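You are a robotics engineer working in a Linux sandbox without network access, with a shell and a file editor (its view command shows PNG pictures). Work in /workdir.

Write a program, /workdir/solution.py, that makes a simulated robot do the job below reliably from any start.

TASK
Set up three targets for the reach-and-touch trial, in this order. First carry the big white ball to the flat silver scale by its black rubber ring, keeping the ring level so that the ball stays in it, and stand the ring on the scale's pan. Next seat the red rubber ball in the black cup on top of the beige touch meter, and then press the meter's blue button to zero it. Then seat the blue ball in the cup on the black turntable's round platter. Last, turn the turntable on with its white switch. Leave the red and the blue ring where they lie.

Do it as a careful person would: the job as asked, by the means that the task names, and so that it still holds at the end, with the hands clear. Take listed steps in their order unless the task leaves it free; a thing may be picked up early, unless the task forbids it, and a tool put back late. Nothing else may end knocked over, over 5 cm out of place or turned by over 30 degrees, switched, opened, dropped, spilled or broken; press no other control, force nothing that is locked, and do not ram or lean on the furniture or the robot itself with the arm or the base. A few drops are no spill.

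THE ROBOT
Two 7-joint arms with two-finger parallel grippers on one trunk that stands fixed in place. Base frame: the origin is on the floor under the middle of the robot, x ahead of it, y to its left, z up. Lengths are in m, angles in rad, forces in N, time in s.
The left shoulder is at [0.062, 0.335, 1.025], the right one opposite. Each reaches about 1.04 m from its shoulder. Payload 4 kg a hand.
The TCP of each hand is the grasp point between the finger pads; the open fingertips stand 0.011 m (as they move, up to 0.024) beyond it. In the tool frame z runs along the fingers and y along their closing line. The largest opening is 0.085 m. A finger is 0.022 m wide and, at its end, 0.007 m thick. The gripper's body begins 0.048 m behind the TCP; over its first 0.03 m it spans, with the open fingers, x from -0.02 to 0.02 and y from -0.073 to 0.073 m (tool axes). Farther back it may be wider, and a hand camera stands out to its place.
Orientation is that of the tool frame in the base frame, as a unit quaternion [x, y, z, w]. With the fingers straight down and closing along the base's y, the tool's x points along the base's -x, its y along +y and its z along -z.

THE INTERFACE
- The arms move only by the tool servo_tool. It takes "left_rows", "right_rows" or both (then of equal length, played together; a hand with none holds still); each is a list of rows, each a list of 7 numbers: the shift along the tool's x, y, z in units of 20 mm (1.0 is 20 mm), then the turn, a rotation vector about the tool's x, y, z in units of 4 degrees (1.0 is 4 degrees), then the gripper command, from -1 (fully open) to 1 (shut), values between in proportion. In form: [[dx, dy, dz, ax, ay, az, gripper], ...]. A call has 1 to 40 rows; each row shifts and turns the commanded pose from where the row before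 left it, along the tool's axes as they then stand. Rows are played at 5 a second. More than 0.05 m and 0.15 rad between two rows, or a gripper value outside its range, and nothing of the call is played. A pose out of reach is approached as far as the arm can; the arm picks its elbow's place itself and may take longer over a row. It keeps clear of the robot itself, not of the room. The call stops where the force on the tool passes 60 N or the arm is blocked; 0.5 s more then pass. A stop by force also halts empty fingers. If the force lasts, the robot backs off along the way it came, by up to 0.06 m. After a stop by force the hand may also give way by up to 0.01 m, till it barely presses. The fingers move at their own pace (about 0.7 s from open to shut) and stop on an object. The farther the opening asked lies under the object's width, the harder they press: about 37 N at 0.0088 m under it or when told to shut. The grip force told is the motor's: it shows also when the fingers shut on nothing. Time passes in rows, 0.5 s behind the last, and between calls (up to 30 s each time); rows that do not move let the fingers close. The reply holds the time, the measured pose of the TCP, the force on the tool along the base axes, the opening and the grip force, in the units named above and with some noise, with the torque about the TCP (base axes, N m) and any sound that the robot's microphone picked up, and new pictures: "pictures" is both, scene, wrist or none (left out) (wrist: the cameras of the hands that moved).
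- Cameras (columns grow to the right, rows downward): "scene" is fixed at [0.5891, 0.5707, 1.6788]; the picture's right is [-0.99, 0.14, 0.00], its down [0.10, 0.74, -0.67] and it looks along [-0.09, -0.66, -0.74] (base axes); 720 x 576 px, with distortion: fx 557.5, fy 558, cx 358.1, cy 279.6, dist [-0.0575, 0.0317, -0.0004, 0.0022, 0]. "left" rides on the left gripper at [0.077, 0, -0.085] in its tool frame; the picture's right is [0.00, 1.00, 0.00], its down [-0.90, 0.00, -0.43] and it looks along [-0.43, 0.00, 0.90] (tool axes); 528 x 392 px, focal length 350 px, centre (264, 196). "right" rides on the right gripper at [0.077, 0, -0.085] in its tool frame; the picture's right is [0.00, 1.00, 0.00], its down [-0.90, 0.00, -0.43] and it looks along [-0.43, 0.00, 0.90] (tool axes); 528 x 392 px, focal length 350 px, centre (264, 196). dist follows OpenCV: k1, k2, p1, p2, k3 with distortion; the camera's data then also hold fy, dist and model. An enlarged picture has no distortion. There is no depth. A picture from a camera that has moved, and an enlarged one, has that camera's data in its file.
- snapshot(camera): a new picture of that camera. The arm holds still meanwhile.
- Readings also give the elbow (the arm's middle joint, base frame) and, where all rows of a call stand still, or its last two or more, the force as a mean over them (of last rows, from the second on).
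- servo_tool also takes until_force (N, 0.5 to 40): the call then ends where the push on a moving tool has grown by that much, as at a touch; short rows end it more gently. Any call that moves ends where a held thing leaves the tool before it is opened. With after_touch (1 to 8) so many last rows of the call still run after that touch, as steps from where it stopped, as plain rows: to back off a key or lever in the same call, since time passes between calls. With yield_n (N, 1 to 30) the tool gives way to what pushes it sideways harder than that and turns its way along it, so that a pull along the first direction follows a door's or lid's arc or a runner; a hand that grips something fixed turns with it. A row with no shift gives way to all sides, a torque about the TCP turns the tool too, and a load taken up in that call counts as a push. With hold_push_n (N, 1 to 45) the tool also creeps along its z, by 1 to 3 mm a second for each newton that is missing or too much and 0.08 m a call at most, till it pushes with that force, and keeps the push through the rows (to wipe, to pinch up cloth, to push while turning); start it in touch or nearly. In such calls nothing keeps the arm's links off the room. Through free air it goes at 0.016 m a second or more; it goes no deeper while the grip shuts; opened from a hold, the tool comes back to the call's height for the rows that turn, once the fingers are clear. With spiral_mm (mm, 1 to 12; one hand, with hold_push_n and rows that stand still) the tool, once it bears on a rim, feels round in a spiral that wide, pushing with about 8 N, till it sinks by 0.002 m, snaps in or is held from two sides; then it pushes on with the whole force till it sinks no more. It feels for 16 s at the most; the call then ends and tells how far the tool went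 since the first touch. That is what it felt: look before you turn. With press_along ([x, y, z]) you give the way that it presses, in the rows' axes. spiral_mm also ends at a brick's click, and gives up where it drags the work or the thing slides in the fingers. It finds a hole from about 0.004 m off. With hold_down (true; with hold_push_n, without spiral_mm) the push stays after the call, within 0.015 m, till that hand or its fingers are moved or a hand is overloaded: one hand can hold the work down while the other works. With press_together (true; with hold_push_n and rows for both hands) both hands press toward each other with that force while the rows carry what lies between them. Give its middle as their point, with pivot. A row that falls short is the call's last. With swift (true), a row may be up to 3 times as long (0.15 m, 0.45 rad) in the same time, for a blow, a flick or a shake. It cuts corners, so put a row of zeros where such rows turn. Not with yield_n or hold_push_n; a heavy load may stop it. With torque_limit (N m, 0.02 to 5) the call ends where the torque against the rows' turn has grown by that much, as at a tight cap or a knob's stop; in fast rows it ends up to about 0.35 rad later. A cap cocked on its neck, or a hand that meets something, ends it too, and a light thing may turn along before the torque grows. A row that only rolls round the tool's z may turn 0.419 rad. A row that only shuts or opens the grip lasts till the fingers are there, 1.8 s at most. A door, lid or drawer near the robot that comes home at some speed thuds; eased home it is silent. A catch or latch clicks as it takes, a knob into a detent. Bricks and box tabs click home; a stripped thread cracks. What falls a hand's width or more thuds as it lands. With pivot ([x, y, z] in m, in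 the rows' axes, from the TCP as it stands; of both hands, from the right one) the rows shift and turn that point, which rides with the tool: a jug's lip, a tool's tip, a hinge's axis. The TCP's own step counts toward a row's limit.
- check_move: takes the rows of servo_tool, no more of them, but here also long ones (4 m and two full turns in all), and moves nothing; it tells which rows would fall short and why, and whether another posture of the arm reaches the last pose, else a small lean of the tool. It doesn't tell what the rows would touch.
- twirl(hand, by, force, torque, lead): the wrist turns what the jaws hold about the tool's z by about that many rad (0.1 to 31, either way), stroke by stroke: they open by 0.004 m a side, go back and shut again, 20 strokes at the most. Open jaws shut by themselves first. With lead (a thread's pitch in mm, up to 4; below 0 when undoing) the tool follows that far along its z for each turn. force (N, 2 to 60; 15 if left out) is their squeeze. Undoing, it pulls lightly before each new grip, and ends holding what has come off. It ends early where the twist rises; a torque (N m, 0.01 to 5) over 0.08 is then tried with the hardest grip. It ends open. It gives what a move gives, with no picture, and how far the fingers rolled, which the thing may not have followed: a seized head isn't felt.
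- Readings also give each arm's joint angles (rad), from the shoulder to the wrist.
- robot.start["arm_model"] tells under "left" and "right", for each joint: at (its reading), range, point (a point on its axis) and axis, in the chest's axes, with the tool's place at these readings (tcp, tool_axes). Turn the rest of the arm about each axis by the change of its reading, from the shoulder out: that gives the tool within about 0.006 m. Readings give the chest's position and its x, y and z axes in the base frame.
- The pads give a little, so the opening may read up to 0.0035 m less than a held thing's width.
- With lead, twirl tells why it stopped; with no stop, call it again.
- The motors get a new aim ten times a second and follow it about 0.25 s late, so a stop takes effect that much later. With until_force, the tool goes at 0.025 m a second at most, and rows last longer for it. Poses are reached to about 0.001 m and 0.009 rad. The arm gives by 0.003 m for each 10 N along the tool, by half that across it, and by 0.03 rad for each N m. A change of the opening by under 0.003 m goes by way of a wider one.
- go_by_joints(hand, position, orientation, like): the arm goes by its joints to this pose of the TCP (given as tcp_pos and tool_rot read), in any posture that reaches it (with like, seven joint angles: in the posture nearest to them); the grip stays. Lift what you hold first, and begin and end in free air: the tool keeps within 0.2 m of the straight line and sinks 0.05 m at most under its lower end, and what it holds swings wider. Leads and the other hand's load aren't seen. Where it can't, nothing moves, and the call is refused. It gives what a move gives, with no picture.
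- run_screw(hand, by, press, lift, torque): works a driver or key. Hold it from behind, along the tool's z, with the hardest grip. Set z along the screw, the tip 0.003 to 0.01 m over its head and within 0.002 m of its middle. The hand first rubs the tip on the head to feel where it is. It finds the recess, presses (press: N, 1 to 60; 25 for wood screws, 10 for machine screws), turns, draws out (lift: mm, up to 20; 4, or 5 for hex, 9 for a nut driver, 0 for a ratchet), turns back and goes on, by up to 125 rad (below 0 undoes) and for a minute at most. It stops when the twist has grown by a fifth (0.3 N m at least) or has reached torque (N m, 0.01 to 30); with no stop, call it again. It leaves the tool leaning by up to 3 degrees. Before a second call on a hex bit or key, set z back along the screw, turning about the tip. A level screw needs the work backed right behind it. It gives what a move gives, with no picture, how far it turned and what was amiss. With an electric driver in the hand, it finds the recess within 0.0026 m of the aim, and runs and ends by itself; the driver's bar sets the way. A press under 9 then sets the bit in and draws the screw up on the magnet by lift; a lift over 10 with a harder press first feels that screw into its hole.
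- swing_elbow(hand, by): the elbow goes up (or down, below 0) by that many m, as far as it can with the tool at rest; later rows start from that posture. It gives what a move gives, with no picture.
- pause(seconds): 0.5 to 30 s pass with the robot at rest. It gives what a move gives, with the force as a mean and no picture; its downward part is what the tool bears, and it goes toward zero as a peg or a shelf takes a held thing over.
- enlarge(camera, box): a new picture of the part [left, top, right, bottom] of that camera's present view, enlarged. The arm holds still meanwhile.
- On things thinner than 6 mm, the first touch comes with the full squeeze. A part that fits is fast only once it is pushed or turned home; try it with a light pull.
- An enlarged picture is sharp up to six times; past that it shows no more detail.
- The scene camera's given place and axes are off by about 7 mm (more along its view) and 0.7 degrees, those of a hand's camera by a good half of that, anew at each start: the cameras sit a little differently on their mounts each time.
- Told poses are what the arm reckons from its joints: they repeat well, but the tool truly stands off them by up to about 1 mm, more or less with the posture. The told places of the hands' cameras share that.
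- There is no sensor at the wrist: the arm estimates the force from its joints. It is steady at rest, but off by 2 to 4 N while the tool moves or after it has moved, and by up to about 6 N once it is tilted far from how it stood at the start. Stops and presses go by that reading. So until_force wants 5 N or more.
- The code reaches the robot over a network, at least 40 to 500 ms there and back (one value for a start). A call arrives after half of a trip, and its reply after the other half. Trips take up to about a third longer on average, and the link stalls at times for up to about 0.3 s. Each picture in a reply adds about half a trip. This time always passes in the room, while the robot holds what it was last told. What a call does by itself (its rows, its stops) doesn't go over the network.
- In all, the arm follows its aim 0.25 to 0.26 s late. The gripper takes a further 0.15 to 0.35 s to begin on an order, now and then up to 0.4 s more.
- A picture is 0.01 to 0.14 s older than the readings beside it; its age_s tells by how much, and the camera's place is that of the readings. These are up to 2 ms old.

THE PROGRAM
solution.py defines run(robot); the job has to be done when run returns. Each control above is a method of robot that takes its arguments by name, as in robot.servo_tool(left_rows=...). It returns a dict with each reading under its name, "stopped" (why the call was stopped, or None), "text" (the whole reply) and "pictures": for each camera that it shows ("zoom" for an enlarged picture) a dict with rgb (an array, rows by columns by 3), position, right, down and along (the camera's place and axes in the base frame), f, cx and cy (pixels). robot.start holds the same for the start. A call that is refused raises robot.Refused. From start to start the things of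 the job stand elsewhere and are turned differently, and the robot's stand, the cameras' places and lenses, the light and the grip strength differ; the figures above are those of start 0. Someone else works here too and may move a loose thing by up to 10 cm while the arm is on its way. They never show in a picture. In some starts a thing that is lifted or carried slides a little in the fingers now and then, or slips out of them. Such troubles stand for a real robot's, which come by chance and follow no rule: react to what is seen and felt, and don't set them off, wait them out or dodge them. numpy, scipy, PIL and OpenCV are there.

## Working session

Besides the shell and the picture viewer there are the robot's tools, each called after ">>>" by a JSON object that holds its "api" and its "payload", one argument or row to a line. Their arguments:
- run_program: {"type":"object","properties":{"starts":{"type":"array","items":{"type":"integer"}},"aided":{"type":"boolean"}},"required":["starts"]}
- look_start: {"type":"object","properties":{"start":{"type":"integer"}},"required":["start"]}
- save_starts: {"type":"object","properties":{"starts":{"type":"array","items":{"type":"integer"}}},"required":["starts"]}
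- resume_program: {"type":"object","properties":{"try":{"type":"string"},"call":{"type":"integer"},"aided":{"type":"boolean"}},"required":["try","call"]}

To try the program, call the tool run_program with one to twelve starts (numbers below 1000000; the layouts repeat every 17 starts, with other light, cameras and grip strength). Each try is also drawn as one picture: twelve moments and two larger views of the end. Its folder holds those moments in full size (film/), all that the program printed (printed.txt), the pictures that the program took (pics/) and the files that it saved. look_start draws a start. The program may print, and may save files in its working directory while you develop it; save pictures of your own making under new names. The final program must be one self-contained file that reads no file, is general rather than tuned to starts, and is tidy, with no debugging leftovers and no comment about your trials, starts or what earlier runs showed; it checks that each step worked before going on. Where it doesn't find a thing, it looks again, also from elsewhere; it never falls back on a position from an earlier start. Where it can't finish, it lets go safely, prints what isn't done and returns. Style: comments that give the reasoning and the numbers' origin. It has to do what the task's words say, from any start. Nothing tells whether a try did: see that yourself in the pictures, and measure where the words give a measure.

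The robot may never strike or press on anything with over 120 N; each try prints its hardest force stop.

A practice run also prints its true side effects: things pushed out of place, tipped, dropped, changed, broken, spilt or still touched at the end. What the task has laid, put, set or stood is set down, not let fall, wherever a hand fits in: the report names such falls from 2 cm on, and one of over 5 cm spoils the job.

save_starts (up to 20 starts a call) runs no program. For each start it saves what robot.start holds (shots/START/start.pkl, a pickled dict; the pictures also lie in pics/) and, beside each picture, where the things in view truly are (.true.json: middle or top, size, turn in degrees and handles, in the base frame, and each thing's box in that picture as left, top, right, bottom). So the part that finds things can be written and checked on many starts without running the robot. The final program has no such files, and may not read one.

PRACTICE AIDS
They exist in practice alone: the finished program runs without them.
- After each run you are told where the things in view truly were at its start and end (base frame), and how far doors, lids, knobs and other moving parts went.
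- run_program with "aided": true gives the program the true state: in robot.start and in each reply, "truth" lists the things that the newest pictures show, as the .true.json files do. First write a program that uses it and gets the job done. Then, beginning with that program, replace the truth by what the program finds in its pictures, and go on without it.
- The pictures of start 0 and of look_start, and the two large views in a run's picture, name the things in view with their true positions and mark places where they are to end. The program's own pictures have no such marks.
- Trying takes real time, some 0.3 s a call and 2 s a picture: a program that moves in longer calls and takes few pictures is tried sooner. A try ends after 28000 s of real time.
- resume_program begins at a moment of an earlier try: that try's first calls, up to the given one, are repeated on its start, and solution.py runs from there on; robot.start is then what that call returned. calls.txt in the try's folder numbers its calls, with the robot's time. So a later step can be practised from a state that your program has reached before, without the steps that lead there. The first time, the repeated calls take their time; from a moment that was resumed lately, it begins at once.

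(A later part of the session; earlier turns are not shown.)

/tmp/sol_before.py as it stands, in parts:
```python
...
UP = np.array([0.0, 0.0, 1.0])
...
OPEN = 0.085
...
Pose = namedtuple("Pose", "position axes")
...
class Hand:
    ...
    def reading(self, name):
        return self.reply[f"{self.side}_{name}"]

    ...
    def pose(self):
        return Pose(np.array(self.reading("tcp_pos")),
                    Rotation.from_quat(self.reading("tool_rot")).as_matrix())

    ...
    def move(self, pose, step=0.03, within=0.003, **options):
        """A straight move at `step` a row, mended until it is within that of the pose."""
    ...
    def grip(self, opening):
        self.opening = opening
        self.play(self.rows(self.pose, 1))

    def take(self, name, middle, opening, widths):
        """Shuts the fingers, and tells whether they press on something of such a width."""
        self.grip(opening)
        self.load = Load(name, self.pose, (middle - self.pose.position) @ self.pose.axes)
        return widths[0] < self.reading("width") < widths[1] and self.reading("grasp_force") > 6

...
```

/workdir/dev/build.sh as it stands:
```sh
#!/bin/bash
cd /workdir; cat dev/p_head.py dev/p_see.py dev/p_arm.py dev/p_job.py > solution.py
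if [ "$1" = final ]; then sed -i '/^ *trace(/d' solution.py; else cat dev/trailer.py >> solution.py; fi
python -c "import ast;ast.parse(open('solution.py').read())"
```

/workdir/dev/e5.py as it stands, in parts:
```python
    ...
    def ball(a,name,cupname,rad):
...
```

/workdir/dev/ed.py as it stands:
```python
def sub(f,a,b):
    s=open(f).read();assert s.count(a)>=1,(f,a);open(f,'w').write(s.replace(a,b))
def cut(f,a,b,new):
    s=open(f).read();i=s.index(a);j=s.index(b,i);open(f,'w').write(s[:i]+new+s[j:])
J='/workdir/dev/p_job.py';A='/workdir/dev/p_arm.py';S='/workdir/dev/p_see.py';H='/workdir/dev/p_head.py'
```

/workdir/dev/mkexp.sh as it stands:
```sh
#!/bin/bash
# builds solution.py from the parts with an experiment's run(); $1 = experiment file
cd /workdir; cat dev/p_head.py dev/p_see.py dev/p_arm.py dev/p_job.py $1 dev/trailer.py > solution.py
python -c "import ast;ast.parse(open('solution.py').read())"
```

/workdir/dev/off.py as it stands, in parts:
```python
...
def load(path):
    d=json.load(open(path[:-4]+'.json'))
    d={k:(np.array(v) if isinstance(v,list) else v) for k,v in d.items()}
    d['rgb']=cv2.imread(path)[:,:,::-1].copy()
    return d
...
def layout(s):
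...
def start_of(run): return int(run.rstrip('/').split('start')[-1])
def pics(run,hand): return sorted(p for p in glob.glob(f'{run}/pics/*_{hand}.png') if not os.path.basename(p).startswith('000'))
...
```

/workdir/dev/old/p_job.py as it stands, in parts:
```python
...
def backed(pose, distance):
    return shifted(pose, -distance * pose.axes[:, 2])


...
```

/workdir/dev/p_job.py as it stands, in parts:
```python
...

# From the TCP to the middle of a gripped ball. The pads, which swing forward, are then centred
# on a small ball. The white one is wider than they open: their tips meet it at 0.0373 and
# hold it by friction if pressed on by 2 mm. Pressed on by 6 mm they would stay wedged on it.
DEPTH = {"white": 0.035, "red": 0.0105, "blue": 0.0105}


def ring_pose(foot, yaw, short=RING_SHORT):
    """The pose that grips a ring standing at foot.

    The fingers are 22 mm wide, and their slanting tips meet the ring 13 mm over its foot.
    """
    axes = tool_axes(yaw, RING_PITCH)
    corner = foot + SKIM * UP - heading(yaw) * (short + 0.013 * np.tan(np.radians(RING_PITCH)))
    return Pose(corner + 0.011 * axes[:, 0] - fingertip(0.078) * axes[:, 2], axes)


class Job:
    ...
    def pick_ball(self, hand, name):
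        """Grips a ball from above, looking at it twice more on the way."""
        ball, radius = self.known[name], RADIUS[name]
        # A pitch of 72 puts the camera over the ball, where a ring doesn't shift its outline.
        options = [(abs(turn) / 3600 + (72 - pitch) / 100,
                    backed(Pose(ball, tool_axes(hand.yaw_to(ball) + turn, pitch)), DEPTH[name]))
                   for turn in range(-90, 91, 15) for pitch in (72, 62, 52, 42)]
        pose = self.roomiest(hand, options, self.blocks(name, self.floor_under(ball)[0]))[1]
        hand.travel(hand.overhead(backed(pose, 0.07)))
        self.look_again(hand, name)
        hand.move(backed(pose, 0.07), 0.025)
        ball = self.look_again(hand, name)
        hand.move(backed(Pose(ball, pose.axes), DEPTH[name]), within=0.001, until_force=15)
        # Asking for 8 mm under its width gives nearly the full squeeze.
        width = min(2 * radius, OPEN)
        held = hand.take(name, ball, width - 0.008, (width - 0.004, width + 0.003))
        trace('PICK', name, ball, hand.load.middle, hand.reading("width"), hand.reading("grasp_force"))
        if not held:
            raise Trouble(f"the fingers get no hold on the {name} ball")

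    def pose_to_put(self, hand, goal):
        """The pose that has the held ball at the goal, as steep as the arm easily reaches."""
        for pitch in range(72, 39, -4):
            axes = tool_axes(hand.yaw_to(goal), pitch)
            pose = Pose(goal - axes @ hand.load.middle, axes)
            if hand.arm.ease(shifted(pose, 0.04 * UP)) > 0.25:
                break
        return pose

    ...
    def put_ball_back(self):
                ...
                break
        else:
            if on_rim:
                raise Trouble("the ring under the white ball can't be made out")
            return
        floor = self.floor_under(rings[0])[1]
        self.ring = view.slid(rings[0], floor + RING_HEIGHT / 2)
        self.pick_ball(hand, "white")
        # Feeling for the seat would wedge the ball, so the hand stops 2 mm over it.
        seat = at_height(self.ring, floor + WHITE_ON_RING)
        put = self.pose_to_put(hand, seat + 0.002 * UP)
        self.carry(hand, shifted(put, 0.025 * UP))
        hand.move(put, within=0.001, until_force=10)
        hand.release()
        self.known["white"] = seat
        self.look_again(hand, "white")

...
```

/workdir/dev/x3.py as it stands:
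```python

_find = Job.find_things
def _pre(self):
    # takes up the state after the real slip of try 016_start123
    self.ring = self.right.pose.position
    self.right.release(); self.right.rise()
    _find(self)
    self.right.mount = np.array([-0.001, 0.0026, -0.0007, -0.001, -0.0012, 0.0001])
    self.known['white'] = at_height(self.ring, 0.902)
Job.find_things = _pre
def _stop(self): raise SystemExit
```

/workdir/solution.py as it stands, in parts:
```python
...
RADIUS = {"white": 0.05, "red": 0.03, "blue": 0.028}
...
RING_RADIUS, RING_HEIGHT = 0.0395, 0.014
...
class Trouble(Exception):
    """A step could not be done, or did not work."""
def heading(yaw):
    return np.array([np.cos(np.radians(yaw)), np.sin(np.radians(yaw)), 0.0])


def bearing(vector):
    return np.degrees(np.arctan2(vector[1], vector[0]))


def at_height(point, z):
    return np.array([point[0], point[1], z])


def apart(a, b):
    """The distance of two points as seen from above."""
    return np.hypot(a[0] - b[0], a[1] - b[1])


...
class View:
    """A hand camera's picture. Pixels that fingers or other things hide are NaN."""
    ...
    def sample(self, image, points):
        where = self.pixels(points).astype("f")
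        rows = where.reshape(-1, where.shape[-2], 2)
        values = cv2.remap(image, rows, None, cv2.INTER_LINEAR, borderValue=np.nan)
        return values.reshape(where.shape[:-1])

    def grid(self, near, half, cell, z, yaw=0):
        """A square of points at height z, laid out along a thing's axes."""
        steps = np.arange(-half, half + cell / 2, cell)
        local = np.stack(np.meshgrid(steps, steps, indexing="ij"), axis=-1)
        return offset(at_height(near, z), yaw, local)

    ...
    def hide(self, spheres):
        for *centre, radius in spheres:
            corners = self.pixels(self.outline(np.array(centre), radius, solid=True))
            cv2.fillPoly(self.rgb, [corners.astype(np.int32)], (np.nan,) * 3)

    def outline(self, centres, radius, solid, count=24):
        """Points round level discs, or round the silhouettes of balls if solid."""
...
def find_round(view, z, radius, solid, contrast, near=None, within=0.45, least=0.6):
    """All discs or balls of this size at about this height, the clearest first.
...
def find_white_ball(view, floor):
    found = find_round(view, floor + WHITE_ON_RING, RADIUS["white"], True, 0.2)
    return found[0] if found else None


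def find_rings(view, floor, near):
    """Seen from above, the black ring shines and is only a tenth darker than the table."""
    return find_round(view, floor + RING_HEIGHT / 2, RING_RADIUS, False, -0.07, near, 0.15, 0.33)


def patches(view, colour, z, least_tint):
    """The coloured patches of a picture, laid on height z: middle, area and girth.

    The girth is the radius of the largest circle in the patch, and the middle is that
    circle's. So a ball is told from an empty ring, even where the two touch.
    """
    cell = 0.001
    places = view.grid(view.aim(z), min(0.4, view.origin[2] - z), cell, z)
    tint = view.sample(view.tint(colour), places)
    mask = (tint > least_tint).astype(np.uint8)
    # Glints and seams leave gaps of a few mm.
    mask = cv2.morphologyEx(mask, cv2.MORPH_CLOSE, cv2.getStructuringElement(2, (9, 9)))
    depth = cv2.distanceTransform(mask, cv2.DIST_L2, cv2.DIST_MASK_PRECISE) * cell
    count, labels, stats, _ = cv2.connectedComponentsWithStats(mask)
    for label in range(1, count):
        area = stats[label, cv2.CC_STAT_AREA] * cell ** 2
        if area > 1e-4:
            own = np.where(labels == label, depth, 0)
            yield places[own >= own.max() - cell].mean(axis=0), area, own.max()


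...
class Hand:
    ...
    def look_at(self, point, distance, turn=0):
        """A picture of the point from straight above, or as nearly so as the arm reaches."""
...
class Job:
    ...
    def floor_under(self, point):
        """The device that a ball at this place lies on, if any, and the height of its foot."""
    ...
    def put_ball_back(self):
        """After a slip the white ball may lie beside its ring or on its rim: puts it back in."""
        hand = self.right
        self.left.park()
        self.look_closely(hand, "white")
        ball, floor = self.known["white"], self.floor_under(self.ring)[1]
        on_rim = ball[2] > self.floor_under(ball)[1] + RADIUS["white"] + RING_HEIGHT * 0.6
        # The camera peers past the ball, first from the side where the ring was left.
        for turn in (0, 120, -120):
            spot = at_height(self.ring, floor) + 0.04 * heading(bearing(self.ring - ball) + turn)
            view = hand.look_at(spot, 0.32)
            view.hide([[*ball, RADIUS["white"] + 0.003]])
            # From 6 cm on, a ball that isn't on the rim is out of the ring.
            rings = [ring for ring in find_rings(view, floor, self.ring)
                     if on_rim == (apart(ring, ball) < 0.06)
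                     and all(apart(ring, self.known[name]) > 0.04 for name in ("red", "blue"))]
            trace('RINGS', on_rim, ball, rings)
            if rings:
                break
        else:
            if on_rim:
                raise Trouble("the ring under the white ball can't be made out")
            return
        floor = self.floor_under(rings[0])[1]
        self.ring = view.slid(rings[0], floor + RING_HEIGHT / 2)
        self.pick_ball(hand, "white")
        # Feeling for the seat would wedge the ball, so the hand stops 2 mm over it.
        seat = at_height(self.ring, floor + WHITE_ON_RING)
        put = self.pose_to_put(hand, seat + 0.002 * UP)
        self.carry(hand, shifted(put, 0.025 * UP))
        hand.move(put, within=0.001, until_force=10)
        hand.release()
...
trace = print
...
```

```bash
cd /workdir && cat > dev/t15.py <<'EOF'
import sys; sys.path[:0]=['/workdir','/workdir/dev']
from off import *
import solution as S, re
def hough(v,floor,near,R=S.RING_RADIUS):
    places=v.grid(near,0.15,0.002,floor+S.RING_HEIGHT)
    light=v.light
    i,o=(v.sample(light,v.outline(places,R+d,False,48)) for d in(-0.002,0.002))
    sc=np.nan_to_num(np.clip((o-i)/0.06,-1,1)).mean(-1)
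    k=sc==sc.max(); p=places[k][0]
    sc2=np.where(np.linalg.norm(places-p,axis=-1)>0.012,sc,-1)
    return round(float(sc.max()),2),p[:2],round(float(sc2.max()),2)
for run in ['runs/015_start101','runs/017_start123']+sorted(glob.glob('runs/016_*')):
    bal=None; L=layout(start_of(run))
    for p in pics(run,'right'):
        pic=load(p)
        if bal is None: bal=np.median(pic['rgb'][:238].reshape(-1,3),axis=0).astype('f')+4
        v=S.View(pic,bal,np.zeros(6))
        if v.axes[2,2]>-0.98 or S.apart(v.origin,L['white'])>0.08: continue
        b=S.find_white_ball(v,0.85)
        if b is not None: v.hide([[*b,0.053]])
        v.hide([[*L['red'],0.055]])
        print(p[5:],b,*hough(v,0.85,L['white']))
EOF
python dev/t15.py 2>&1 | cut -c1-200
```

```text
015_start101/pics/069_right.png None 1.0 [ 0.704 -0.276] 0.75
015_start101/pics/073_right.png None 1.0 [ 0.704 -0.276] 0.74
015_start101/pics/078_right.png None 1.0 [ 0.704 -0.276] 0.83
015_start101/pics/100_right.png [ 0.7041 -0.2761  0.899 ] 0.25 [ 0.708 -0.232] 0.23
015_start101/pics/105_right.png [ 0.7041 -0.2766  0.9   ] 0.39 [ 0.776 -0.126] 0.31
015_start101/pics/107_right.png [ 0.7048 -0.2766  0.8993] 0.34 [ 0.616 -0.418] 0.29
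015_start101/pics/133_right.png None 1.0 [ 0.696 -0.29 ] 0.75
015_start101/pics/137_right.png None 1.0 [ 0.696 -0.288] 0.77
015_start101/pics/142_right.png None 1.0 [ 0.696 -0.29 ] 0.82
015_start101/pics/163_right.png [ 0.6958 -0.2882  0.8989] 0.26 [ 0.652 -0.418] 0.23
015_start101/pics/167_right.png [ 0.6957 -0.2889  0.8996] 0.41 [ 0.774 -0.124] 0.35
015_start101/pics/169_right.png [ 0.6964 -0.2888  0.8991] 0.3 [ 0.578 -0.418] 0.28
017_start123/pics/081_right.png [ 0.7301 -0.2922  0.9126] 0.48 [ 0.708 -0.322] 0.4
017_start123/pics/086_right.png [ 0.7306 -0.292   0.9129] 0.37 [ 0.778 -0.176] 0.36
017_start123/pics/089_right.png [ 0.7301 -0.2919  0.9127] 0.57 [ 0.702 -0.322] 0.47
017_start123/pics/093_right.png [ 0.7306 -0.2919  0.9127] 0.44 [ 0.726 -0.174] 0.42
017_start123/pics/095_right.png [ 0.7306 -0.2919  0.9123] 0.36 [ 0.684 -0.174] 0.36
017_start123/pics/105_right.png [ 0.732  -0.2898  0.9128] 0.4 [ 0.708 -0.322] 0.39
017_start123/pics/109_right.png [ 0.7316 -0.2901  0.9125] 0.55 [ 0.704 -0.324] 0.47
017_start123/pics/112_right.png [ 0.7321 -0.2897  0.9126] 0.4 [ 0.726 -0.176] 0.39
017_start123/pics/114_right.png [ 0.732  -0.2898  0.9123] 0.39 [ 0.726 -0.174] 0.38
017_start123/pics/124_right.png None 1.0 [ 0.71 -0.32] 0.65
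017_start123/pics/128_right.png None 1.0 [ 0.71  -0.318] 0.69
017_start123/pics/140_right.png None 0.98 [ 0.71 -0.32] 0.7
017_start123/pics/144_right.png None 1.0 [ 0.71 -0.32] 0.72
017_start123/pics/148_right.png None 1.0 [ 0.71  -0.318] 0.64
017_start123/pics/163_right.png [ 0.7091 -0.3208  0.9006] 0.27 [ 0.664 -0.448] 0.23
017_start123/pics/167_right.png [ 0.7092 -0.3209  0.9008] 0.34 [ 0.778 -0.174] 0.3
017_start123/pics/169_right.png [ 0.7071 -0.3229  0.9009] 0.34 [ 0.614 -0.47 ] 0.28
016_start113/pics/025_right.png [ 0.7092 -0.2731  0.9075] 0.43 [ 0.776 -0.122] 0.32
016_start113/pics/028_right.png [ 0.7068 -0.2717  0.9075] 0.27 [ 0.58  -0.412] 0.27
016_start114/pics/026_right.png [ 0.7591 -0.2725  0.8938] 0.45 [ 0.818 -0.12 ] 0.39
016_start114/pics/029_right.png [ 0.7579 -0.272   0.8939] 0.37 [ 0.666 -0.418] 0.31
016_start115/pics/028_right.png [ 0.7097 -0.2734  0.9045] 0.34 [ 0.684 -0.126] 0.33
016_start115/pics/030_right.png [ 0.7074 -0.2714  0.9038] 0.29 [ 0.568 -0.388] 0.27
016_start116/pics/006_right.png [ 0.6625 -0.2698  0.9051] 0.46 [ 0.512 -0.12 ] 0.42
016_start116/pics/043_right.png [ 0.662  -0.2689  0.9053] 0.38 [ 0.728 -0.12 ] 0.3
016_start116/pics/045_right.png [ 0.6618 -0.2703  0.9055] 0.31 [ 0.566 -0.42 ] 0.27
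016_start117/pics/027_right.png [ 0.6592 -0.3182  0.9041] 0.41 [ 0.728 -0.17 ] 0.31
016_start117/pics/029_right.png [ 0.6593 -0.3182  0.9036] 0.35 [ 0.592 -0.468] 0.31
016_start118/pics/027_right.png [ 0.7093 -0.2779  0.9077] 0.38 [ 0.774 -0.128] 0.35
016_start118/pics/029_right.png [ 0.706  -0.2752  0.9084] 0.29 [ 0.618 -0.42 ] 0.28
016_start119/pics/023_right.png [ 0.758  -0.3233  0.901 ] 0.34 [ 0.826 -0.176] 0.3
016_start119/pics/026_right.png [ 0.7567 -0.3201  0.9005] 0.35 [ 0.668 -0.47 ] 0.33
016_start120/pics/027_right.png [ 0.7081 -0.2682  0.9051] 0.35 [ 0.776 -0.12 ] 0.35
016_start120/pics/029_right.png [ 0.7097 -0.2664  0.9044] 0.37 [ 0.616 -0.418] 0.31
016_start121/pics/027_right.png [ 0.659 -0.372  0.899] 0.42 [ 0.724 -0.228] 0.35
016_start121/pics/029_right.png [ 0.6581 -0.3707  0.8988] 0.34 [ 0.566 -0.52 ] 0.32
016_start122/pics/006_right.png [ 0.6552 -0.2732  0.8978] 0.44 [ 0.678 -0.244] 0.44
016_start122/pics/041_right.png [ 0.6557 -0.274   0.8967] 0.4 [ 0.752 -0.12 ] 0.38
016_start122/pics/044_right.png [ 0.6545 -0.2688  0.8961] 0.31 [ 0.568 -0.418] 0.29
016_start123/pics/026_right.png [ 0.7109 -0.3208  0.9009] 0.36 [ 0.776 -0.174] 0.33
016_start123/pics/029_right.png [ 0.7091 -0.3224  0.9007] 0.32 [ 0.614 -0.47 ] 0.31
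016_start123/pics/059_right.png [ 0.7301 -0.2919  0.9123] 0.49 [ 0.704 -0.322] 0.4
016_start123/pics/064_right.png [ 0.7306 -0.2906  0.9127] 0.49 [ 0.704 -0.32 ] 0.43
016_start123/pics/068_right.png [ 0.7305 -0.2919  0.9126] 0.48 [ 0.708 -0.322] 0.39
016_start123/pics/073_right.png [ 0.7302 -0.2922  0.9132] 0.38 [ 0.716 -0.176] 0.37
016_start123/pics/075_right.png [ 0.7286 -0.2938  0.9127] 0.33 [ 0.578 -0.442] 0.29
016_start123/pics/114_right.png [ 0.7305 -0.2864  0.9124] 0.35 [ 0.71  -0.314] 0.35
016_start123/pics/118_right.png [ 0.7313 -0.2851  0.9131] 0.35 [ 0.71  -0.312] 0.34
016_start123/pics/123_right.png [ 0.7308 -0.2867  0.9126] 0.36 [ 0.708 -0.314] 0.36
016_start123/pics/125_right.png [ 0.7293 -0.2884  0.9128] 0.3 [ 0.69 -0.17] 0.27
016_start123/pics/161_right.png [ 0.7307 -0.2805  0.913 ] 0.36 [ 0.776 -0.174] 0.32
016_start123/pics/166_right.png [ 0.7308 -0.2789  0.9127] 0.35 [ 0.776 -0.172] 0.33
016_start123/pics/170_right.png [ 0.7307 -0.2806  0.9126] 0.33 [ 0.712 -0.308] 0.28
016_start123/pics/172_right.png [ 0.7291 -0.2824  0.9123] 0.32 [ 0.674 -0.17 ] 0.27
016_start124/pics/006_right.png [ 0.6536 -0.2736  0.8995] 0.43 [ 0.658 -0.242] 0.43
016_start124/pics/043_right.png [ 0.6552 -0.2738  0.8975] 0.4 [ 0.716 -0.12 ] 0.4
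016_start124/pics/045_right.png [ 0.6548 -0.2691  0.8971] 0.34 [ 0.564 -0.418] 0.31
```

```bash
cd /workdir && cat > /tmp/e.py <<'EOF'
exec(open('/workdir/dev/ed.py').read())
cut(S,'def find_rings(','def patches(','''def find_rings(view, floor, near, ball):
    """The ring that the white ball has left: under the ball if that lies on its rim.

    There a third of the ring shows, dark in the ball's shade. In the open most of it shows,
    but it shines and is only a tenth darker than the table.
    """
    view.hide([[*ball, RADIUS["white"] + 0.003]])
    search = (-0.15, ball, 0.04, 0.33) if on_rim(ball, floor) else (-0.07, near, 0.15, 0.7)
    return find_round(view, floor + RING_HEIGHT / 2, RING_RADIUS, False, *search)


def on_rim(ball, floor):
    """On the ring's rim, the white ball lies 12 mm higher than in its hollow."""
    return abs(ball[2] - floor - RING_HEIGHT - RADIUS["white"]) < 0.006


''')
cut(J,'        on_rim = ball[2]','        floor = self.floor_under(rings[0])','''        # The camera peers past the ball, first from the side where the ring was left.
        for turn in (0, 120, -120):
            spot = at_height(self.ring, floor) + 0.04 * heading(bearing(self.ring - ball) + turn)
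            view = hand.look_at(spot, 0.32)
            rings = [ring for ring in find_rings(view, floor, self.ring, ball)
                     if all(apart(ring, self.known[name]) > 0.04 for name in ("red", "blue"))]
            trace('RINGS', ball, rings)
            if rings:
                break
        else:
            if on_rim(ball, floor):
                raise Trouble("the ring under the white ball can't be made out")
            return                          # the ball hides the ring, so it lies in it
''')
EOF
python /tmp/e.py && dev/build.sh && cat > dev/t15.py <<'EOF'
import sys; sys.path[:0]=['/workdir','/workdir/dev']
from off import *
import solution as S, re
for run in ['runs/015_start101','runs/017_start123']+sorted(glob.glob('runs/016_*')+glob.glob('runs/014_*')):
    bal=None; L=layout(start_of(run))
    for p in pics(run,'right'):
        pic=load(p)
        if bal is None: bal=np.median(pic['rgb'][:238].reshape(-1,3),axis=0).astype('f')+4
        v=S.View(pic,bal,np.zeros(6))
        if v.axes[2,2]>-0.98 or S.apart(v.origin,L['white'])>0.08: continue
        b=S.find_white_ball(v,0.85)
        if b is None: b=np.array([0.9,-0.17,0.9])
        if b[2]<0.91: b[2]=0.902
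        r=[r[:2] for r in S.find_rings(v,0.85,L['white'],b)]
        if r or b[2]>0.91 or b[0]==0.9: print(p[5:],b,r)
EOF
python dev/t15.py 2>&1 | cut -c1-200
```

```text
015_start101/pics/069_right.png [ 0.9   -0.17   0.902] [array([ 0.7043, -0.2766])]
015_start101/pics/073_right.png [ 0.9   -0.17   0.902] [array([ 0.7043, -0.2768])]
015_start101/pics/078_right.png [ 0.9   -0.17   0.902] [array([ 0.7043, -0.2769])]
015_start101/pics/133_right.png [ 0.9   -0.17   0.902] [array([ 0.6959, -0.2889])]
015_start101/pics/137_right.png [ 0.9   -0.17   0.902] [array([ 0.6959, -0.2888])]
015_start101/pics/142_right.png [ 0.9   -0.17   0.902] [array([ 0.6957, -0.2895])]
017_start123/pics/081_right.png [ 0.7301 -0.2922  0.9126] [array([ 0.7089, -0.321 ])]
017_start123/pics/086_right.png [ 0.7306 -0.292   0.9129] [array([ 0.7087, -0.3218])]
017_start123/pics/089_right.png [ 0.7301 -0.2919  0.9127] [array([ 0.7086, -0.321 ])]
017_start123/pics/093_right.png [ 0.7306 -0.2919  0.9127] [array([ 0.7083, -0.3221])]
017_start123/pics/095_right.png [ 0.7306 -0.2919  0.9123] []
017_start123/pics/105_right.png [ 0.732  -0.2898  0.9128] [array([ 0.7089, -0.3211])]
017_start123/pics/109_right.png [ 0.7316 -0.2901  0.9125] [array([ 0.7089, -0.3209]), array([ 0.6991, -0.2753])]
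017_start123/pics/112_right.png [ 0.7321 -0.2897  0.9126] [array([ 0.7086, -0.3214])]
017_start123/pics/114_right.png [ 0.732  -0.2898  0.9123] []
017_start123/pics/124_right.png [ 0.9   -0.17   0.902] [array([ 0.7093, -0.3171])]
017_start123/pics/128_right.png [ 0.9   -0.17   0.902] [array([ 0.7096, -0.3195])]
017_start123/pics/140_right.png [ 0.9   -0.17   0.902] [array([ 0.7094, -0.3206])]
017_start123/pics/144_right.png [ 0.9   -0.17   0.902] [array([ 0.7086, -0.3208])]
017_start123/pics/148_right.png [ 0.9   -0.17   0.902] [array([ 0.7091, -0.3168])]
016_start123/pics/059_right.png [ 0.7301 -0.2919  0.9123] [array([ 0.7089, -0.3207])]
016_start123/pics/064_right.png [ 0.7306 -0.2906  0.9127] [array([ 0.7094, -0.3194])]
016_start123/pics/068_right.png [ 0.7305 -0.2919  0.9126] [array([ 0.7092, -0.3209])]
016_start123/pics/073_right.png [ 0.7302 -0.2922  0.9132] [array([ 0.7084, -0.3218])]
016_start123/pics/075_right.png [ 0.7286 -0.2938  0.9127] []
016_start123/pics/114_right.png [ 0.7305 -0.2864  0.9124] [array([ 0.7089, -0.3139])]
016_start123/pics/118_right.png [ 0.7313 -0.2851  0.9131] [array([ 0.7099, -0.3123])]
016_start123/pics/123_right.png [ 0.7308 -0.2867  0.9126] [array([ 0.7092, -0.3141])]
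016_start123/pics/125_right.png [ 0.7293 -0.2884  0.9128] []
016_start123/pics/161_right.png [ 0.7307 -0.2805  0.913 ] [array([ 0.712 , -0.3068])]
016_start123/pics/166_right.png [ 0.7308 -0.2789  0.9127] [array([ 0.7123, -0.3053])]
016_start123/pics/170_right.png [ 0.7307 -0.2806  0.9126] [array([ 0.7119, -0.3069])]
016_start123/pics/172_right.png [ 0.7291 -0.2824  0.9123] []
```

```bash
cd /workdir && dev/mkexp.sh dev/x3.py
```

```text
(no output)
```

>>> {"api": "resume_program", "payload": {
  "try": "016_start123",
  "call": 37,
  "aided": true
}}

```text
start 123: the program ran to its end; ended at 483 s after 238 calls; force stops 0; side effects: none; picture: runs/018_start123/film.png
truly, at the start (base frame, m): rubber ball ring middle [0.71, -0.32, 0.857], turned -90.0 degrees; bench scale pan top [0.488, -0.14, 0.868], turned -90.0 degrees; red ball middle [0.52, -0.28, 0.88], turned -90.0 degrees; touch meter seat top [0.76, -0.07, 0.917], turned -90.0 degrees; zero button middle [0.629, -0.115, 0.909], slid to -0.0 (shut 0.0, open 0.004); blue ball middle [0.48, 0.18, 0.878], turned -90.0 degrees; turntable cup top [0.775, 0.145, 0.914], turned -90.0 degrees; turntable switch middle [0.622, 0.27, 0.905], turned to -25.0 degrees (shut -25.0, open 25.0); rubber ball ring middle [0.48, 0.18, 0.857], turned -90.0 degrees; speed dial middle [0.628, 0.12, 0.91], turned to -50.0 degrees (shut -50.0, open 50.0); touch meter switch middle [0.633, -0.022, 0.91], turned to 25.0 degrees (shut -25.0, open 25.0)
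truly, at the end (base frame, m): rubber ball ring middle [0.491, -0.141, 0.875], turned -80.0 degrees; red ball middle [0.76, -0.071, 0.947], turned -120.0 degrees; touch meter seat top [0.76, -0.07, 0.917], turned -90.0 degrees; zero button middle [0.629, -0.115, 0.909], slid to -0.0 (shut 0.0, open 0.004); blue ball middle [0.818, 0.178, 0.941], turned -5.0 degrees; turntable cup top [0.819, 0.181, 0.914], turned -11.0 degrees; turntable switch middle [0.632, 0.27, 0.905], turned to 25.0 degrees (shut -25.0, open 25.0); roll timer switch middle [0.723, 0.455, 0.9], turned to -25.0 degrees (shut -25.0, open 25.0); touch probe middle [0.46, 0.369, 0.86], turned -90.0 degrees; reset button middle [0.73, 0.385, 0.899], slid to -0.0 (shut 0.0, open 0.004); rubber ball ring middle [0.52, -0.28, 0.857], turned -90.0 degrees; white ball middle [0.491, -0.141, 0.92], turned -177.0 degrees; speed dial middle [0.628, 0.12, 0.91], turned to -50.0 degrees (shut -50.0, open 50.0); turntable platter middle [0.783, 0.188, 0.906], turned to 799.3 degrees (shut 0.0, open 360.0); bench scale middle [0.47, -0.14, 0.859], turned -90.0 degrees
truly, parts that move: zero button slides from 0 (shut) to 4 (open) mm: -0 at the start, -0 to 4 on the way, -0 at the end; turntable switch turns from -25 (shut) to 25 (open) degrees: -25 at the start, -25 to 25 on the way, 25 at the end; speed dial turns from -50 (shut) to 50 (open) degrees: -50 at the start, -50 to -50 on the way, -50 at the end; touch meter switch turns from -25 (shut) to 25 (open) degrees: 25 at the start, 25 to 25 on the way, 25 at the end; touch meter cup slides from -1 (shut) to 6 (open) mm: 0 at the start, 0 to 2.4 on the way, 0.8 at the end; bench scale tare button slides from 0 (shut) to 2 (open) mm: -0 at the start, -0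 to -0 on the way, -0 at the end; turntable platter turns from 0 (shut) to 360 (open) degrees: 0 at the start, 0 to 799.3 on the way, 799.3 at the end; reset button slides from 0 (shut) to 4 (open) mm: -0 at the start, -0 to -0 on the way, -0 at the end
Trying to stand the white ball's ring on the scale: the right hand was stopped: stopped in row 2 (right hand): the held thing left the tool; the commanded pose is now the measured one
Trying to stand the white ball's ring on the scale: the right hand was stopped: stopped in row 2 (right hand): the held thing left the tool; the commanded pose is now the measured one
Trying to stand the white ball's ring on the scale: the right hand was stopped: stopped in row 2 (right hand): the held thing left the tool; the commanded pose is now the measured one
Trying to stand the white ball's ring on the scale: the right hand was stopped: stopped in row 4 (right hand): the held thing left the tool; the commanded pose is now the measured one
```

```bash
cd /workdir && sed 's/ q\[.*//' runs/018_start123/log.txt | cut -c1-170 | grep -v -E 'snapshot|go_by|^CAL|^ROOM' | sed -n 14,70p
```

```text
  24 servo r t142.0 p[0.6635, -0.3371, 1.0713] w0.0848 g0.1 F[0.7, 0.7, -0.6]
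  26 servo r t143.2 p[0.6636, -0.3363, 1.0912] w0.0848 g0.0 F[0.8, -0.8, -1.7]
  28 servo r t145.8 p[0.6945, -0.2933, 1.0836] w0.0848 g0.1 F[1.3, -0.1, -0.1]
  31 servo r t149.3 p[0.6415, -0.3678, 1.0608] w0.0848 g0.1 F[0.3, 0.5, -0.1]
RINGS [ 0.7276 -0.2908  0.9136] [array([ 0.7057, -0.3194,  0.857 ])]
  33 servo r t153.3 p[0.6415, -0.3682, 1.0899] w0.0848 g0.0 F[1.1, -0.9, -0.7]
  36 servo r t157.6 p[0.6957, -0.2933, 1.0132] w0.0848 g0.1 F[0.6, 0.4, 0.4]
  38 servo r t162.0 p[0.717, -0.2912, 0.9481] w0.0852 g1.5 F[0.3, -1.4, 2.2]
  39 servo r t163.2 p[0.717, -0.292, 0.9491] w0.0823 g16.5 F[-0.9, -2.2, 2.5]
PICK white [ 0.728 -0.291  0.914] [-0.0004 -0.0004  0.0368] 0.0823 16.5
CARRY z 0.9641109030229383
  40 servo r t164.4 p[0.7168, -0.2896, 0.9593] w0.0772 g0.0 F[0.9, 1.1, -0.5]
     > stopped in row 2 (right hand): the held thing left the tool; the commanded pose is now the measured one
Trying to stand the white ball's ring on the scale: the right hand was stopped: stopped in row 2 (right hand): the held thing left the tool; the commanded pose is now the
  41 servo r t165.8 p[0.7168, -0.2897, 0.9593] w0.0852 g0.1 F[0.9, 1.3, -0.2]
  42 servo r t167.3 p[0.7035, -0.2909, 1.003] w0.0852 g0.0 F[0.0, -0.2, -0.9]
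  43 servo r t168.6 p[0.7027, -0.2907, 1.0896] w0.0852 g0.0 F[-0.2, -0.3, -1.8]
  45 servo r t171.0 p[0.6836, -0.2912, 1.0844] w0.0852 g0.1 F[0.6, 0.7, -1.0]
  48 servo r t173.5 p[0.6486, -0.3504, 1.0608] w0.0852 g0.1 F[0.4, 0.1, 0.3]
RINGS [ 0.7288 -0.2884  0.9135] [array([ 0.7062, -0.319 ,  0.857 ]), array([ 0.6965, -0.2742,  0.857 ])]
  50 servo r t176.7 p[0.6484, -0.3507, 1.0896] w0.0852 g0.0 F[0.7, -1.1, -1.2]
  53 servo r t180.9 p[0.6963, -0.2911, 1.0129] w0.0852 g0.1 F[0.7, -0.7, -1.2]
  55 servo r t184.5 p[0.7179, -0.2888, 0.9478] w0.0852 g0.5 F[0.2, -2.0, 1.8]
  56 servo r t185.7 p[0.7185, -0.2882, 0.9498] w0.0816 g14.4 F[0.7, -2.1, 3.9]
PICK white [ 0.7293 -0.2877  0.914 ] [-0.0007  0.0002  0.0374] 0.0816 14.4
CARRY z 0.9647712596243765
  57 servo r t187.0 p[0.7185, -0.289, 0.9613] w0.0772 g0.1 F[1.1, 0.6, -0.8]
     > stopped in row 2 (right hand): the held thing left the tool; the commanded pose is now the measured one
      truth white ball [ 0.731 -0.288  0.913] -> [ 0.733 -0.286  0.914]
Trying to stand the white ball's ring on the scale: the right hand was stopped: stopped in row 2 (right hand): the held thing left the tool; the commanded pose is now the
  58 servo r t188.2 p[0.7185, -0.289, 0.9613] w0.0852 g0.2 F[1.3, 0.4, -0.7]
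  59 servo r t189.7 p[0.7046, -0.29, 1.0044] w0.0852 g0.1 F[0.1, 0.6, -1.6]
  60 servo r t190.9 p[0.7047, -0.29, 1.0896] w0.0852 g0.1 F[0.4, 0.5, -0.5]
  62 servo r t193.4 p[0.6848, -0.2905, 1.0845] w0.0852 g0.0 F[0.5, -0.1, -0.3]
  65 servo r t197.3 p[0.6503, -0.3519, 1.0603] w0.0852 g0.0 F[0.6, -0.3, -0.2]
RINGS [ 0.7303 -0.2851  0.9132] [array([ 0.7068, -0.3185,  0.857 ])]
  67 servo r t200.5 p[0.6488, -0.3518, 1.0899] w0.0852 g0.1 F[0.7, 0.3, -0.1]
  70 servo r t205.4 p[0.6985, -0.2879, 1.0119] w0.0852 g0.0 F[1.5, 0.9, -0.6]
  72 servo r t209.1 p[0.7201, -0.2855, 0.9489] w0.0852 g0.7 F[0.2, 0.1, 3.1]
  73 servo r t209.8 p[0.72, -0.2859, 0.9476] w0.0852 g0.4 F[-0.3, -0.4, 2.8]
  74 servo r t211.0 p[0.72, -0.2863, 0.9482] w0.0823 g19.2 F[-0.6, -1.0, 3.4]
PICK white [ 0.7309 -0.2852  0.914 ] [-0.0002 -0.0005  0.0359] 0.0823 19.2
CARRY z 0.9632084514698347
  75 servo r t212.3 p[0.7192, -0.2863, 0.9595] w0.0768 g0.1 F[0.5, -0.1, -1.8]
     > stopped in row 2 (right hand): the held thing left the tool; the commanded pose is now the measured one
      truth white ball [ 0.734 -0.285  0.912] -> [ 0.845 -0.193  0.9  ]
Trying to stand the white ball's ring on the scale: the right hand was stopped: stopped in row 2 (right hand): the held thing left the tool; the commanded pose is now the
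  76 servo r t213.4 p[0.7192, -0.2863, 0.9595] w0.0852 g0.1 F[0.5, 0.3, -1.9]
      truth white ball [ 0.845 -0.193  0.9  ] -> [ 0.887 -0.19   0.9  ]
  77 servo r t215.0 p[0.7055, -0.2871, 1.0027] w0.0852 g0.1 F[0.3, 0.3, -0.6]
  78 servo r t216.2 p[0.7059, -0.2874, 1.09] w0.0852 g0.2 F[0.7, -0.4, -1.0]
  80 servo r t218.6 p[0.6865, -0.288, 1.0852] w0.0852 g0.1 F[0.6, 0.0, -1.0]
  83 servo r t222.7 p[0.6903, -0.3021, 1.0839] w0.0852 g0.1 F[0.7, 0.5, -1.2]
  90 servo r t233.6 p[0.8231, -0.199, 1.0613] w0.0852 g0.1 F[0.2, 0.6, -1.5]
  92 servo r t234.9 p[0.8224, -0.1988, 1.0898] w0.0852 g0.1 F[1.5, 0.6, -1.0]
  94 servo r t238.0 p[0.6413, -0.3405, 1.0603] w0.0852 g0.0 F[0.2, 1.5, -0.9]
RINGS [ 0.8847 -0.1886  0.8988] [array([ 0.7069, -0.3183,  0.857 ])]
```

```bash
cd /workdir && sed 's/ q\[.*//' runs/018_start123/log.txt | cut -c1-170 | grep -v -E 'snapshot|go_by|^CAL|^ROOM' | sed -n 70,135p; ls runs/018_start123/pics | grep right.png | tr '\n' ' '
```

```text
RINGS [ 0.8847 -0.1886  0.8988] [array([ 0.7069, -0.3183,  0.857 ])]
  96 servo r t241.2 p[0.6413, -0.3413, 1.0902] w0.0852 g0.1 F[-0.1, 0.5, 0.1]
  99 servo r t246.5 p[0.8214, -0.1999, 0.9805] w0.0852 g0.1 F[1.1, -1.2, -1.7]
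  101 servo r t250.1 p[0.863, -0.192, 0.9286] w0.0852 g0.0 F[1.5, -0.4, 0.1]
  102 servo r t250.9 p[0.8639, -0.1934, 0.9273] w0.0852 g0.1 F[2.1, -0.6, -0.5]
  103 servo r t252.7 p[0.8638, -0.1934, 0.9275] w0.0848 g24.8 F[2.0, -0.7, -0.3]
PICK white [ 0.8846 -0.189   0.9   ] [-0.0004 -0.0008  0.0348] 0.0848 24.8
CARRY z 0.9621868485180537
  104 servo r t254.0 p[0.8637, -0.1935, 0.9455] w0.0775 g0.1 F[1.3, -0.5, -0.8]
     > stopped in row 4 (right hand): the held thing left the tool; the commanded pose is now the measured one
      truth white ball [ 0.887 -0.189  0.9  ] -> [ 0.933 -0.18   0.9  ]
Trying to stand the white ball's ring on the scale: the right hand was stopped: stopped in row 4 (right hand): the held thing left the tool; the commanded pose is now the
  105 servo r t255.1 p[0.8636, -0.1935, 0.945] w0.0852 g0.1 F[1.2, -0.4, -2.0]
  106 servo r t256.7 p[0.8352, -0.1979, 0.9809] w0.0852 g0.1 F[0.4, 1.1, -2.6]
  107 servo r t258.2 p[0.8361, -0.1981, 1.0895] w0.0852 g0.1 F[0.4, 1.7, -1.5]
  109 servo r t260.2 p[0.8024, -0.2039, 1.062] w0.0852 g0.0 F[0.3, 0.6, -2.0]
  111 servo r t261.5 p[0.8016, -0.2038, 1.0892] w0.0852 g0.1 F[1.6, 1.0, -1.2]
  113 servo r t264.2 p[0.8708, -0.19, 1.0637] w0.0852 g0.1 F[-0.3, 0.4, -0.4]
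  115 servo r t265.4 p[0.8706, -0.1903, 1.0861] w0.0852 g0.1 F[2.4, -0.1, -1.6]
  116 servo r t266.2 p[0.8714, -0.1897, 1.0913] w0.0852 g0.2 F[1.1, 0.3, -1.7]
  118 servo r t270.5 p[0.6394, -0.3386, 1.0593] w0.0852 g0.1 F[0.9, 0.4, -0.2]
RINGS [ 0.9313 -0.1795  0.8987] [array([ 0.7072, -0.3181,  0.857 ])]
  120 servo r t274.9 p[0.6401, -0.3385, 1.0908] w0.0852 g0.0 F[1.2, 0.3, -1.0]
  123 servo r t279.7 p[0.8676, -0.1906, 0.981] w0.0852 g0.1 F[1.3, 1.1, -1.0]
  125 servo r t283.3 p[0.9097, -0.1824, 0.9273] w0.0852 g0.1 F[1.2, 0.2, -0.5]
  126 servo r t284.7 p[0.9097, -0.1825, 0.9273] w0.084 g24.6 F[0.9, 1.6, -1.0]
PICK white [ 0.9313 -0.1795  0.9   ] [0.0004 0.0008 0.0349] 0.084 24.6
CARRY z 0.9620983480822
  127 servo r t286.1 p[0.9094, -0.1824, 0.9627] w0.084 g24.2 F[0.4, 0.7, -2.3]
      truth white ball [ 0.934 -0.178  0.9  ] -> [ 0.934 -0.178  0.935]
  128 servo r t289.3 p[0.6972, -0.3193, 0.9618] w0.0835 g24.6 F[1.1, -0.3, -0.1]
      truth white ball [ 0.934 -0.178  0.935] -> [ 0.712 -0.318  0.928]
  129 servo r t290.9 p[0.6954, -0.3173, 0.9389] w0.0835 g24.1 F[0.9, 0.3, 2.4]
      truth white ball [ 0.712 -0.318  0.928] -> [ 0.71  -0.317  0.905]
  130 servo r t291.6 p[0.6964, -0.3177, 0.939] w0.0835 g24.3 F[-1.0, -0.3, 4.9]
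  131 servo r t292.4 p[0.6961, -0.3177, 0.9387] w0.0835 g24.6 F[-1.4, -0.7, 8.0]
  132 servo r t294.1 p[0.6956, -0.3178, 0.9389] w0.0852 g0.0 F[1.3, 0.1, -0.5]
  133 servo r t295.7 p[0.6823, -0.3178, 0.9758] w0.0852 g0.0 F[0.1, 0.8, -1.1]
  134 servo r t296.4 p[0.6813, -0.318, 0.9814] w0.0852 g0.0 F[-0.1, 0.0, -1.1]
  136 servo r t298.2 p[0.6808, -0.3176, 1.0907] w0.0852 g0.0 F[1.1, 0.8, -0.7]
  138 servo r t300.4 p[0.6742, -0.3207, 1.0705] w0.0852 g0.0 F[1.7, 0.5, -0.5]
  140 servo r t303.0 p[0.6848, -0.293, 1.0119] w0.0852 g0.0 F[-0.1, -1.2, -0.3]
SCALE 0.84 [ 0.4712 -0.1416  0.868 ] 0
  144 servo r t313.5 p[0.6851, -0.2932, 1.0882] w0.0852 g0.1 F[-0.6, 0.0, -0.9]
  147 servo r t323.7 p[0.6638, -0.379, 0.937] w0.0852 g0.0 F[0.1, 1.7, -3.0]
  149 servo r t327.4 p[0.6735, -0.3669, 0.8703] w0.0852 g0.1 F[1.6, 1.7, -2.9]
  150 servo r t330.6 p[0.6733, -0.3672, 0.8651] w0.0852 g0.2 F[0.2, 2.0, -2.0]
     > stopped in row 12 (right hand): the force on the tool changed by as much as was asked; the commanded pose now lies on the row's line, as far along as the tool g
LEVEL 0.00039298925318764603
  151 servo r t331.4 p[0.6731, -0.3672, 0.8686] w0.0852 g0.0 F[1.8, 3.0, -3.2]
  153 servo r t333.3 p[0.6955, -0.335, 0.8678] w0.0852 g0.1 F[0.1, 1.9, -3.3]
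  154 servo r t334.1 p[0.6955, -0.3354, 0.8668] w0.0852 g0.0 F[0.1, 3.9, -3.1]
  155 servo r t335.5 p[0.6954, -0.3354, 0.8669] w0.0748 g16.4 F[0.7, 3.7, -3.4]
      truth white ball [ 0.709 -0.32   0.902] -> [ 0.71  -0.316  0.904]
RING 0.006 [-0.0001 -0.0003 -0.0002] 0.0748 16.4
CARRY z 0.9297070107468124
  156 servo r t337.5 p[0.6957, -0.3355, 0.93] w0.0748 g16.3 F[1.5, 1.5, -3.5]
      truth white ball [ 0.71  -0.316  0.904] -> [ 0.71  -0.316  0.968]
  157 servo r t341.0 p[0.4812, -0.158, 0.9295] w0.0748 g15.7 F[0.8, 2.9, -4.0]
      truth white ball [ 0.71  -0.316  0.968] -> [ 0.492 -0.136  0.967]
SCALE 0.66 [ 0.4751 -0.1438  0.868 ] -2
  159 servo r t342.9 p[0.4812, -0.1595, 0.905] w0.0748 g15.9 F[0.0, 2.9, -3.5]
      truth white ball [ 0.493 -0.137  0.967] -> [ 0.492 -0.138  0.943]
SCALE 0.74 [ 0.4711 -0.1398  0.868 ] 0
  161 servo r t344.1 p[0.4806, -0.16, 0.8977] w0.0748 g16.3 F[0.5, 3.4, -3.0]
      truth white ball [ 0.492 -0.138  0.942] -> [ 0.491 -0.139  0.936]
060_right.png 062_right.png 066_right.png 068_right.png 081_right.png 086_right.png 089_right.png 093_right.png 095_right.png 106_right.png 109_right.png 112_right.png 115_right.png 125_right.png 128_right.png 132_right.png 134_right.png 145_right.png 148_right.png 150_right.png 153_right.png 156_right.png 160_right.png 164_right.png 166_right.png 177_right.png 181_right.png 186_right.png 190_right.png 192_right.png 204_right.png 208_right.png 210_right.png 216_right.png 218_right.png 223_right.png 243_right.png 247_right.png 249_right.png 255_right.png 263_right.png 267_right.png 
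```

```bash
cd /workdir && cat > /tmp/e.py <<'EOF'
exec(open('/workdir/dev/ed.py').read())
cut(J,'        hand.move(backed(Pose(ball, pose.axes), DEPTH[name]), within=0.001, until_force=15)','    def pose_to_put','''        for deeper in (0, 0.002, 0.004):
            hand.move(backed(Pose(ball, pose.axes), DEPTH[name] - deeper),
                      within=0.001, until_force=15)
            # Asking for 8 mm under its width gives nearly the full squeeze.
            held = hand.take(name, ball, min(2 * radius, OPEN) - 0.008, BALL_HELD[name])
            trace('PICK', name, ball, hand.load.middle, hand.reading("width"), hand.reading("grasp_force"))
            if held:
                return
            hand.grip(OPEN)
        raise Trouble(f"the fingers get no hold on the {name} ball")

''')
cut(J,'# From the TCP to the middle of a gripped ball.','\n\ndef ring_pose','''# From the TCP to the middle of a gripped ball. The pads, which swing forward, are then centred
# on a small ball. The white one is wider than they open: their tips meet it at 0.0373 and
# hold it by friction if pressed on by 2 mm. Pressed on by 6 mm they would stay wedged on it.
DEPTH = {"white": 0.035, "red": 0.0105, "blue": 0.0105}
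# Openings read on a ball that is well held. Under 83.5 mm, the white one slants too much
# at the fingertips for their friction.
BALL_HELD = {"white": (0.0835, 0.088), "red": (0.056, 0.063), "blue": (0.052, 0.059)}
''')
sub(J,"so the hand stops 2 mm over it.","so the hand stops 4 mm over it.")
sub(J,"seat + 0.002 * UP)","seat + 0.004 * UP)")
sub(J,"hand.move(put, within=0.001, until_force=10)","hand.move(put, until_force=10)")
EOF
python /tmp/e.py && dev/mkexp.sh dev/x3.py && sed -n '/def pick_ball/,/def pose_to_put/p;/def put_ball_back/,/def weigh_white/p' dev/p_job.py
```

```text
    def pick_ball(self, hand, name):
        """Grips a ball from above, looking at it twice more on the way."""
        ball, radius = self.known[name], RADIUS[name]
        # A pitch of 72 puts the camera over the ball, where a ring doesn't shift its outline.
        options = [(abs(turn) / 3600 + (72 - pitch) / 100,
                    backed(Pose(ball, tool_axes(hand.yaw_to(ball) + turn, pitch)), DEPTH[name]))
                   for turn in range(-90, 91, 15) for pitch in (72, 62, 52, 42)]
        pose = self.roomiest(hand, options, self.blocks(name, self.floor_under(ball)[0]))[1]
        hand.travel(hand.overhead(backed(pose, 0.07)))
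        self.look_again(hand, name)
        hand.move(backed(pose, 0.07), 0.025)
        ball = self.look_again(hand, name)
        for deeper in (0, 0.002, 0.004):
            hand.move(backed(Pose(ball, pose.axes), DEPTH[name] - deeper),
                      within=0.001, until_force=15)
            # Asking for 8 mm under its width gives nearly the full squeeze.
            held = hand.take(name, ball, min(2 * radius, OPEN) - 0.008, BALL_HELD[name])
            trace('PICK', name, ball, hand.load.middle, hand.reading("width"), hand.reading("grasp_force"))
            if held:
                return
            hand.grip(OPEN)
        raise Trouble(f"the fingers get no hold on the {name} ball")

    def pose_to_put(self, hand, goal):
    def put_ball_back(self):
        """After a slip the white ball may lie beside its ring or on its rim: puts it back in."""
        hand = self.right
        self.left.park()
        self.look_closely(hand, "white")
        ball, floor = self.known["white"], self.floor_under(self.ring)[1]
        # The camera peers past the ball, first from the side where the ring was left.
        for turn in (0, 120, -120):
            spot = at_height(self.ring, floor) + 0.04 * heading(bearing(self.ring - ball) + turn)
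            view = hand.look_at(spot, 0.32)
            rings = [ring for ring in find_rings(view, floor, self.ring, ball)
                     if all(apart(ring, self.known[name]) > 0.04 for name in ("red", "blue"))]
            trace('RINGS', ball, rings)
            if rings:
                break
        else:
            if on_rim(ball, floor):
                raise Trouble("the ring under the white ball can't be made out")
            return                          # the ball hides the ring, so it lies in it
        floor = self.floor_under(rings[0])[1]
        self.ring = view.slid(rings[0], floor + RING_HEIGHT / 2)
        self.pick_ball(hand, "white")
        # Feeling for the seat would wedge the ball, so the hand stops 4 mm over it.
        seat = at_height(self.ring, floor + WHITE_ON_RING)
        put = self.pose_to_put(hand, seat + 0.004 * UP)
        self.carry(hand, shifted(put, 0.025 * UP))
        hand.move(put, until_force=10)
        hand.release()
        self.known["white"] = seat
        self.look_again(hand, "white")

    def weigh_white_ball(self):
```

>>> {"api": "resume_program", "payload": {
  "try": "016_start123",
  "call": 37,
  "aided": true
}}

```text
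start 123: the program ran to its end; ended at 362 s after 153 calls; force stops 0; side effects: none; picture: runs/019_start123/film.png
truly, at the start (base frame, m): rubber ball ring middle [0.71, -0.32, 0.857], turned -90.0 degrees; bench scale pan top [0.488, -0.14, 0.868], turned -90.0 degrees; red ball middle [0.52, -0.28, 0.88], turned -90.0 degrees; touch meter seat top [0.76, -0.07, 0.917], turned -90.0 degrees; zero button middle [0.629, -0.115, 0.909], slid to -0.0 (shut 0.0, open 0.004); blue ball middle [0.48, 0.18, 0.878], turned -90.0 degrees; turntable cup top [0.775, 0.145, 0.914], turned -90.0 degrees; turntable switch middle [0.622, 0.27, 0.905], turned to -25.0 degrees (shut -25.0, open 25.0); rubber ball ring middle [0.48, 0.18, 0.857], turned -90.0 degrees; speed dial middle [0.628, 0.12, 0.91], turned to -50.0 degrees (shut -50.0, open 50.0); touch meter switch middle [0.633, -0.022, 0.91], turned to 25.0 degrees (shut -25.0, open 25.0)
truly, at the end (base frame, m): rubber ball ring middle [0.49, -0.142, 0.875], turned -79.0 degrees; red ball middle [0.76, -0.071, 0.947], turned -121.0 degrees; touch meter seat top [0.76, -0.07, 0.917], turned -90.0 degrees; zero button middle [0.629, -0.115, 0.909], slid to -0.0 (shut 0.0, open 0.004); blue ball middle [0.81, 0.218, 0.941], turned 46.0 degrees; turntable cup top [0.809, 0.22, 0.914], turned 42.0 degrees; turntable switch middle [0.632, 0.27, 0.905], turned to 25.0 degrees (shut -25.0, open 25.0); roll timer switch middle [0.723, 0.455, 0.9], turned to -25.0 degrees (shut -25.0, open 25.0); touch probe middle [0.46, 0.369, 0.86], turned -90.0 degrees; reset button middle [0.73, 0.385, 0.899], slid to -0.0 (shut 0.0, open 0.004); rubber ball ring middle [0.52, -0.28, 0.857], turned -90.0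 degrees; white ball middle [0.49, -0.142, 0.92], turned -78.0 degrees; speed dial middle [0.628, 0.12, 0.91], turned to -50.0 degrees (shut -50.0, open 50.0); turntable platter middle [0.781, 0.195, 0.906], turned to 851.6 degrees (shut 0.0, open 360.0); bench scale middle [0.47, -0.14, 0.859], turned -90.0 degrees
truly, parts that move: zero button slides from 0 (shut) to 4 (open) mm: -0 at the start, -0 to 4 on the way, -0 at the end; turntable switch turns from -25 (shut) to 25 (open) degrees: -25 at the start, -25 to 25 on the way, 25 at the end; speed dial turns from -50 (shut) to 50 (open) degrees: -50 at the start, -50 to -50 on the way, -50 at the end; touch meter switch turns from -25 (shut) to 25 (open) degrees: 25 at the start, 25 to 25 on the way, 25 at the end; touch meter cup slides from -1 (shut) to 6 (open) mm: 0 at the start, 0 to 2.5 on the way, 0.8 at the end; bench scale tare button slides from 0 (shut) to 2 (open) mm: -0 at the start, -0 to -0 on the way, -0 at the end; turntable platter turns from 0 (shut) to 360 (open) degrees: 0 at the start, 0 to 851.6 on the way, 851.6 at the end; reset button slides from 0 (shut) to 4 (open) mm: -0 at the start, -0 to -0 on the way, -0 at the end
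```

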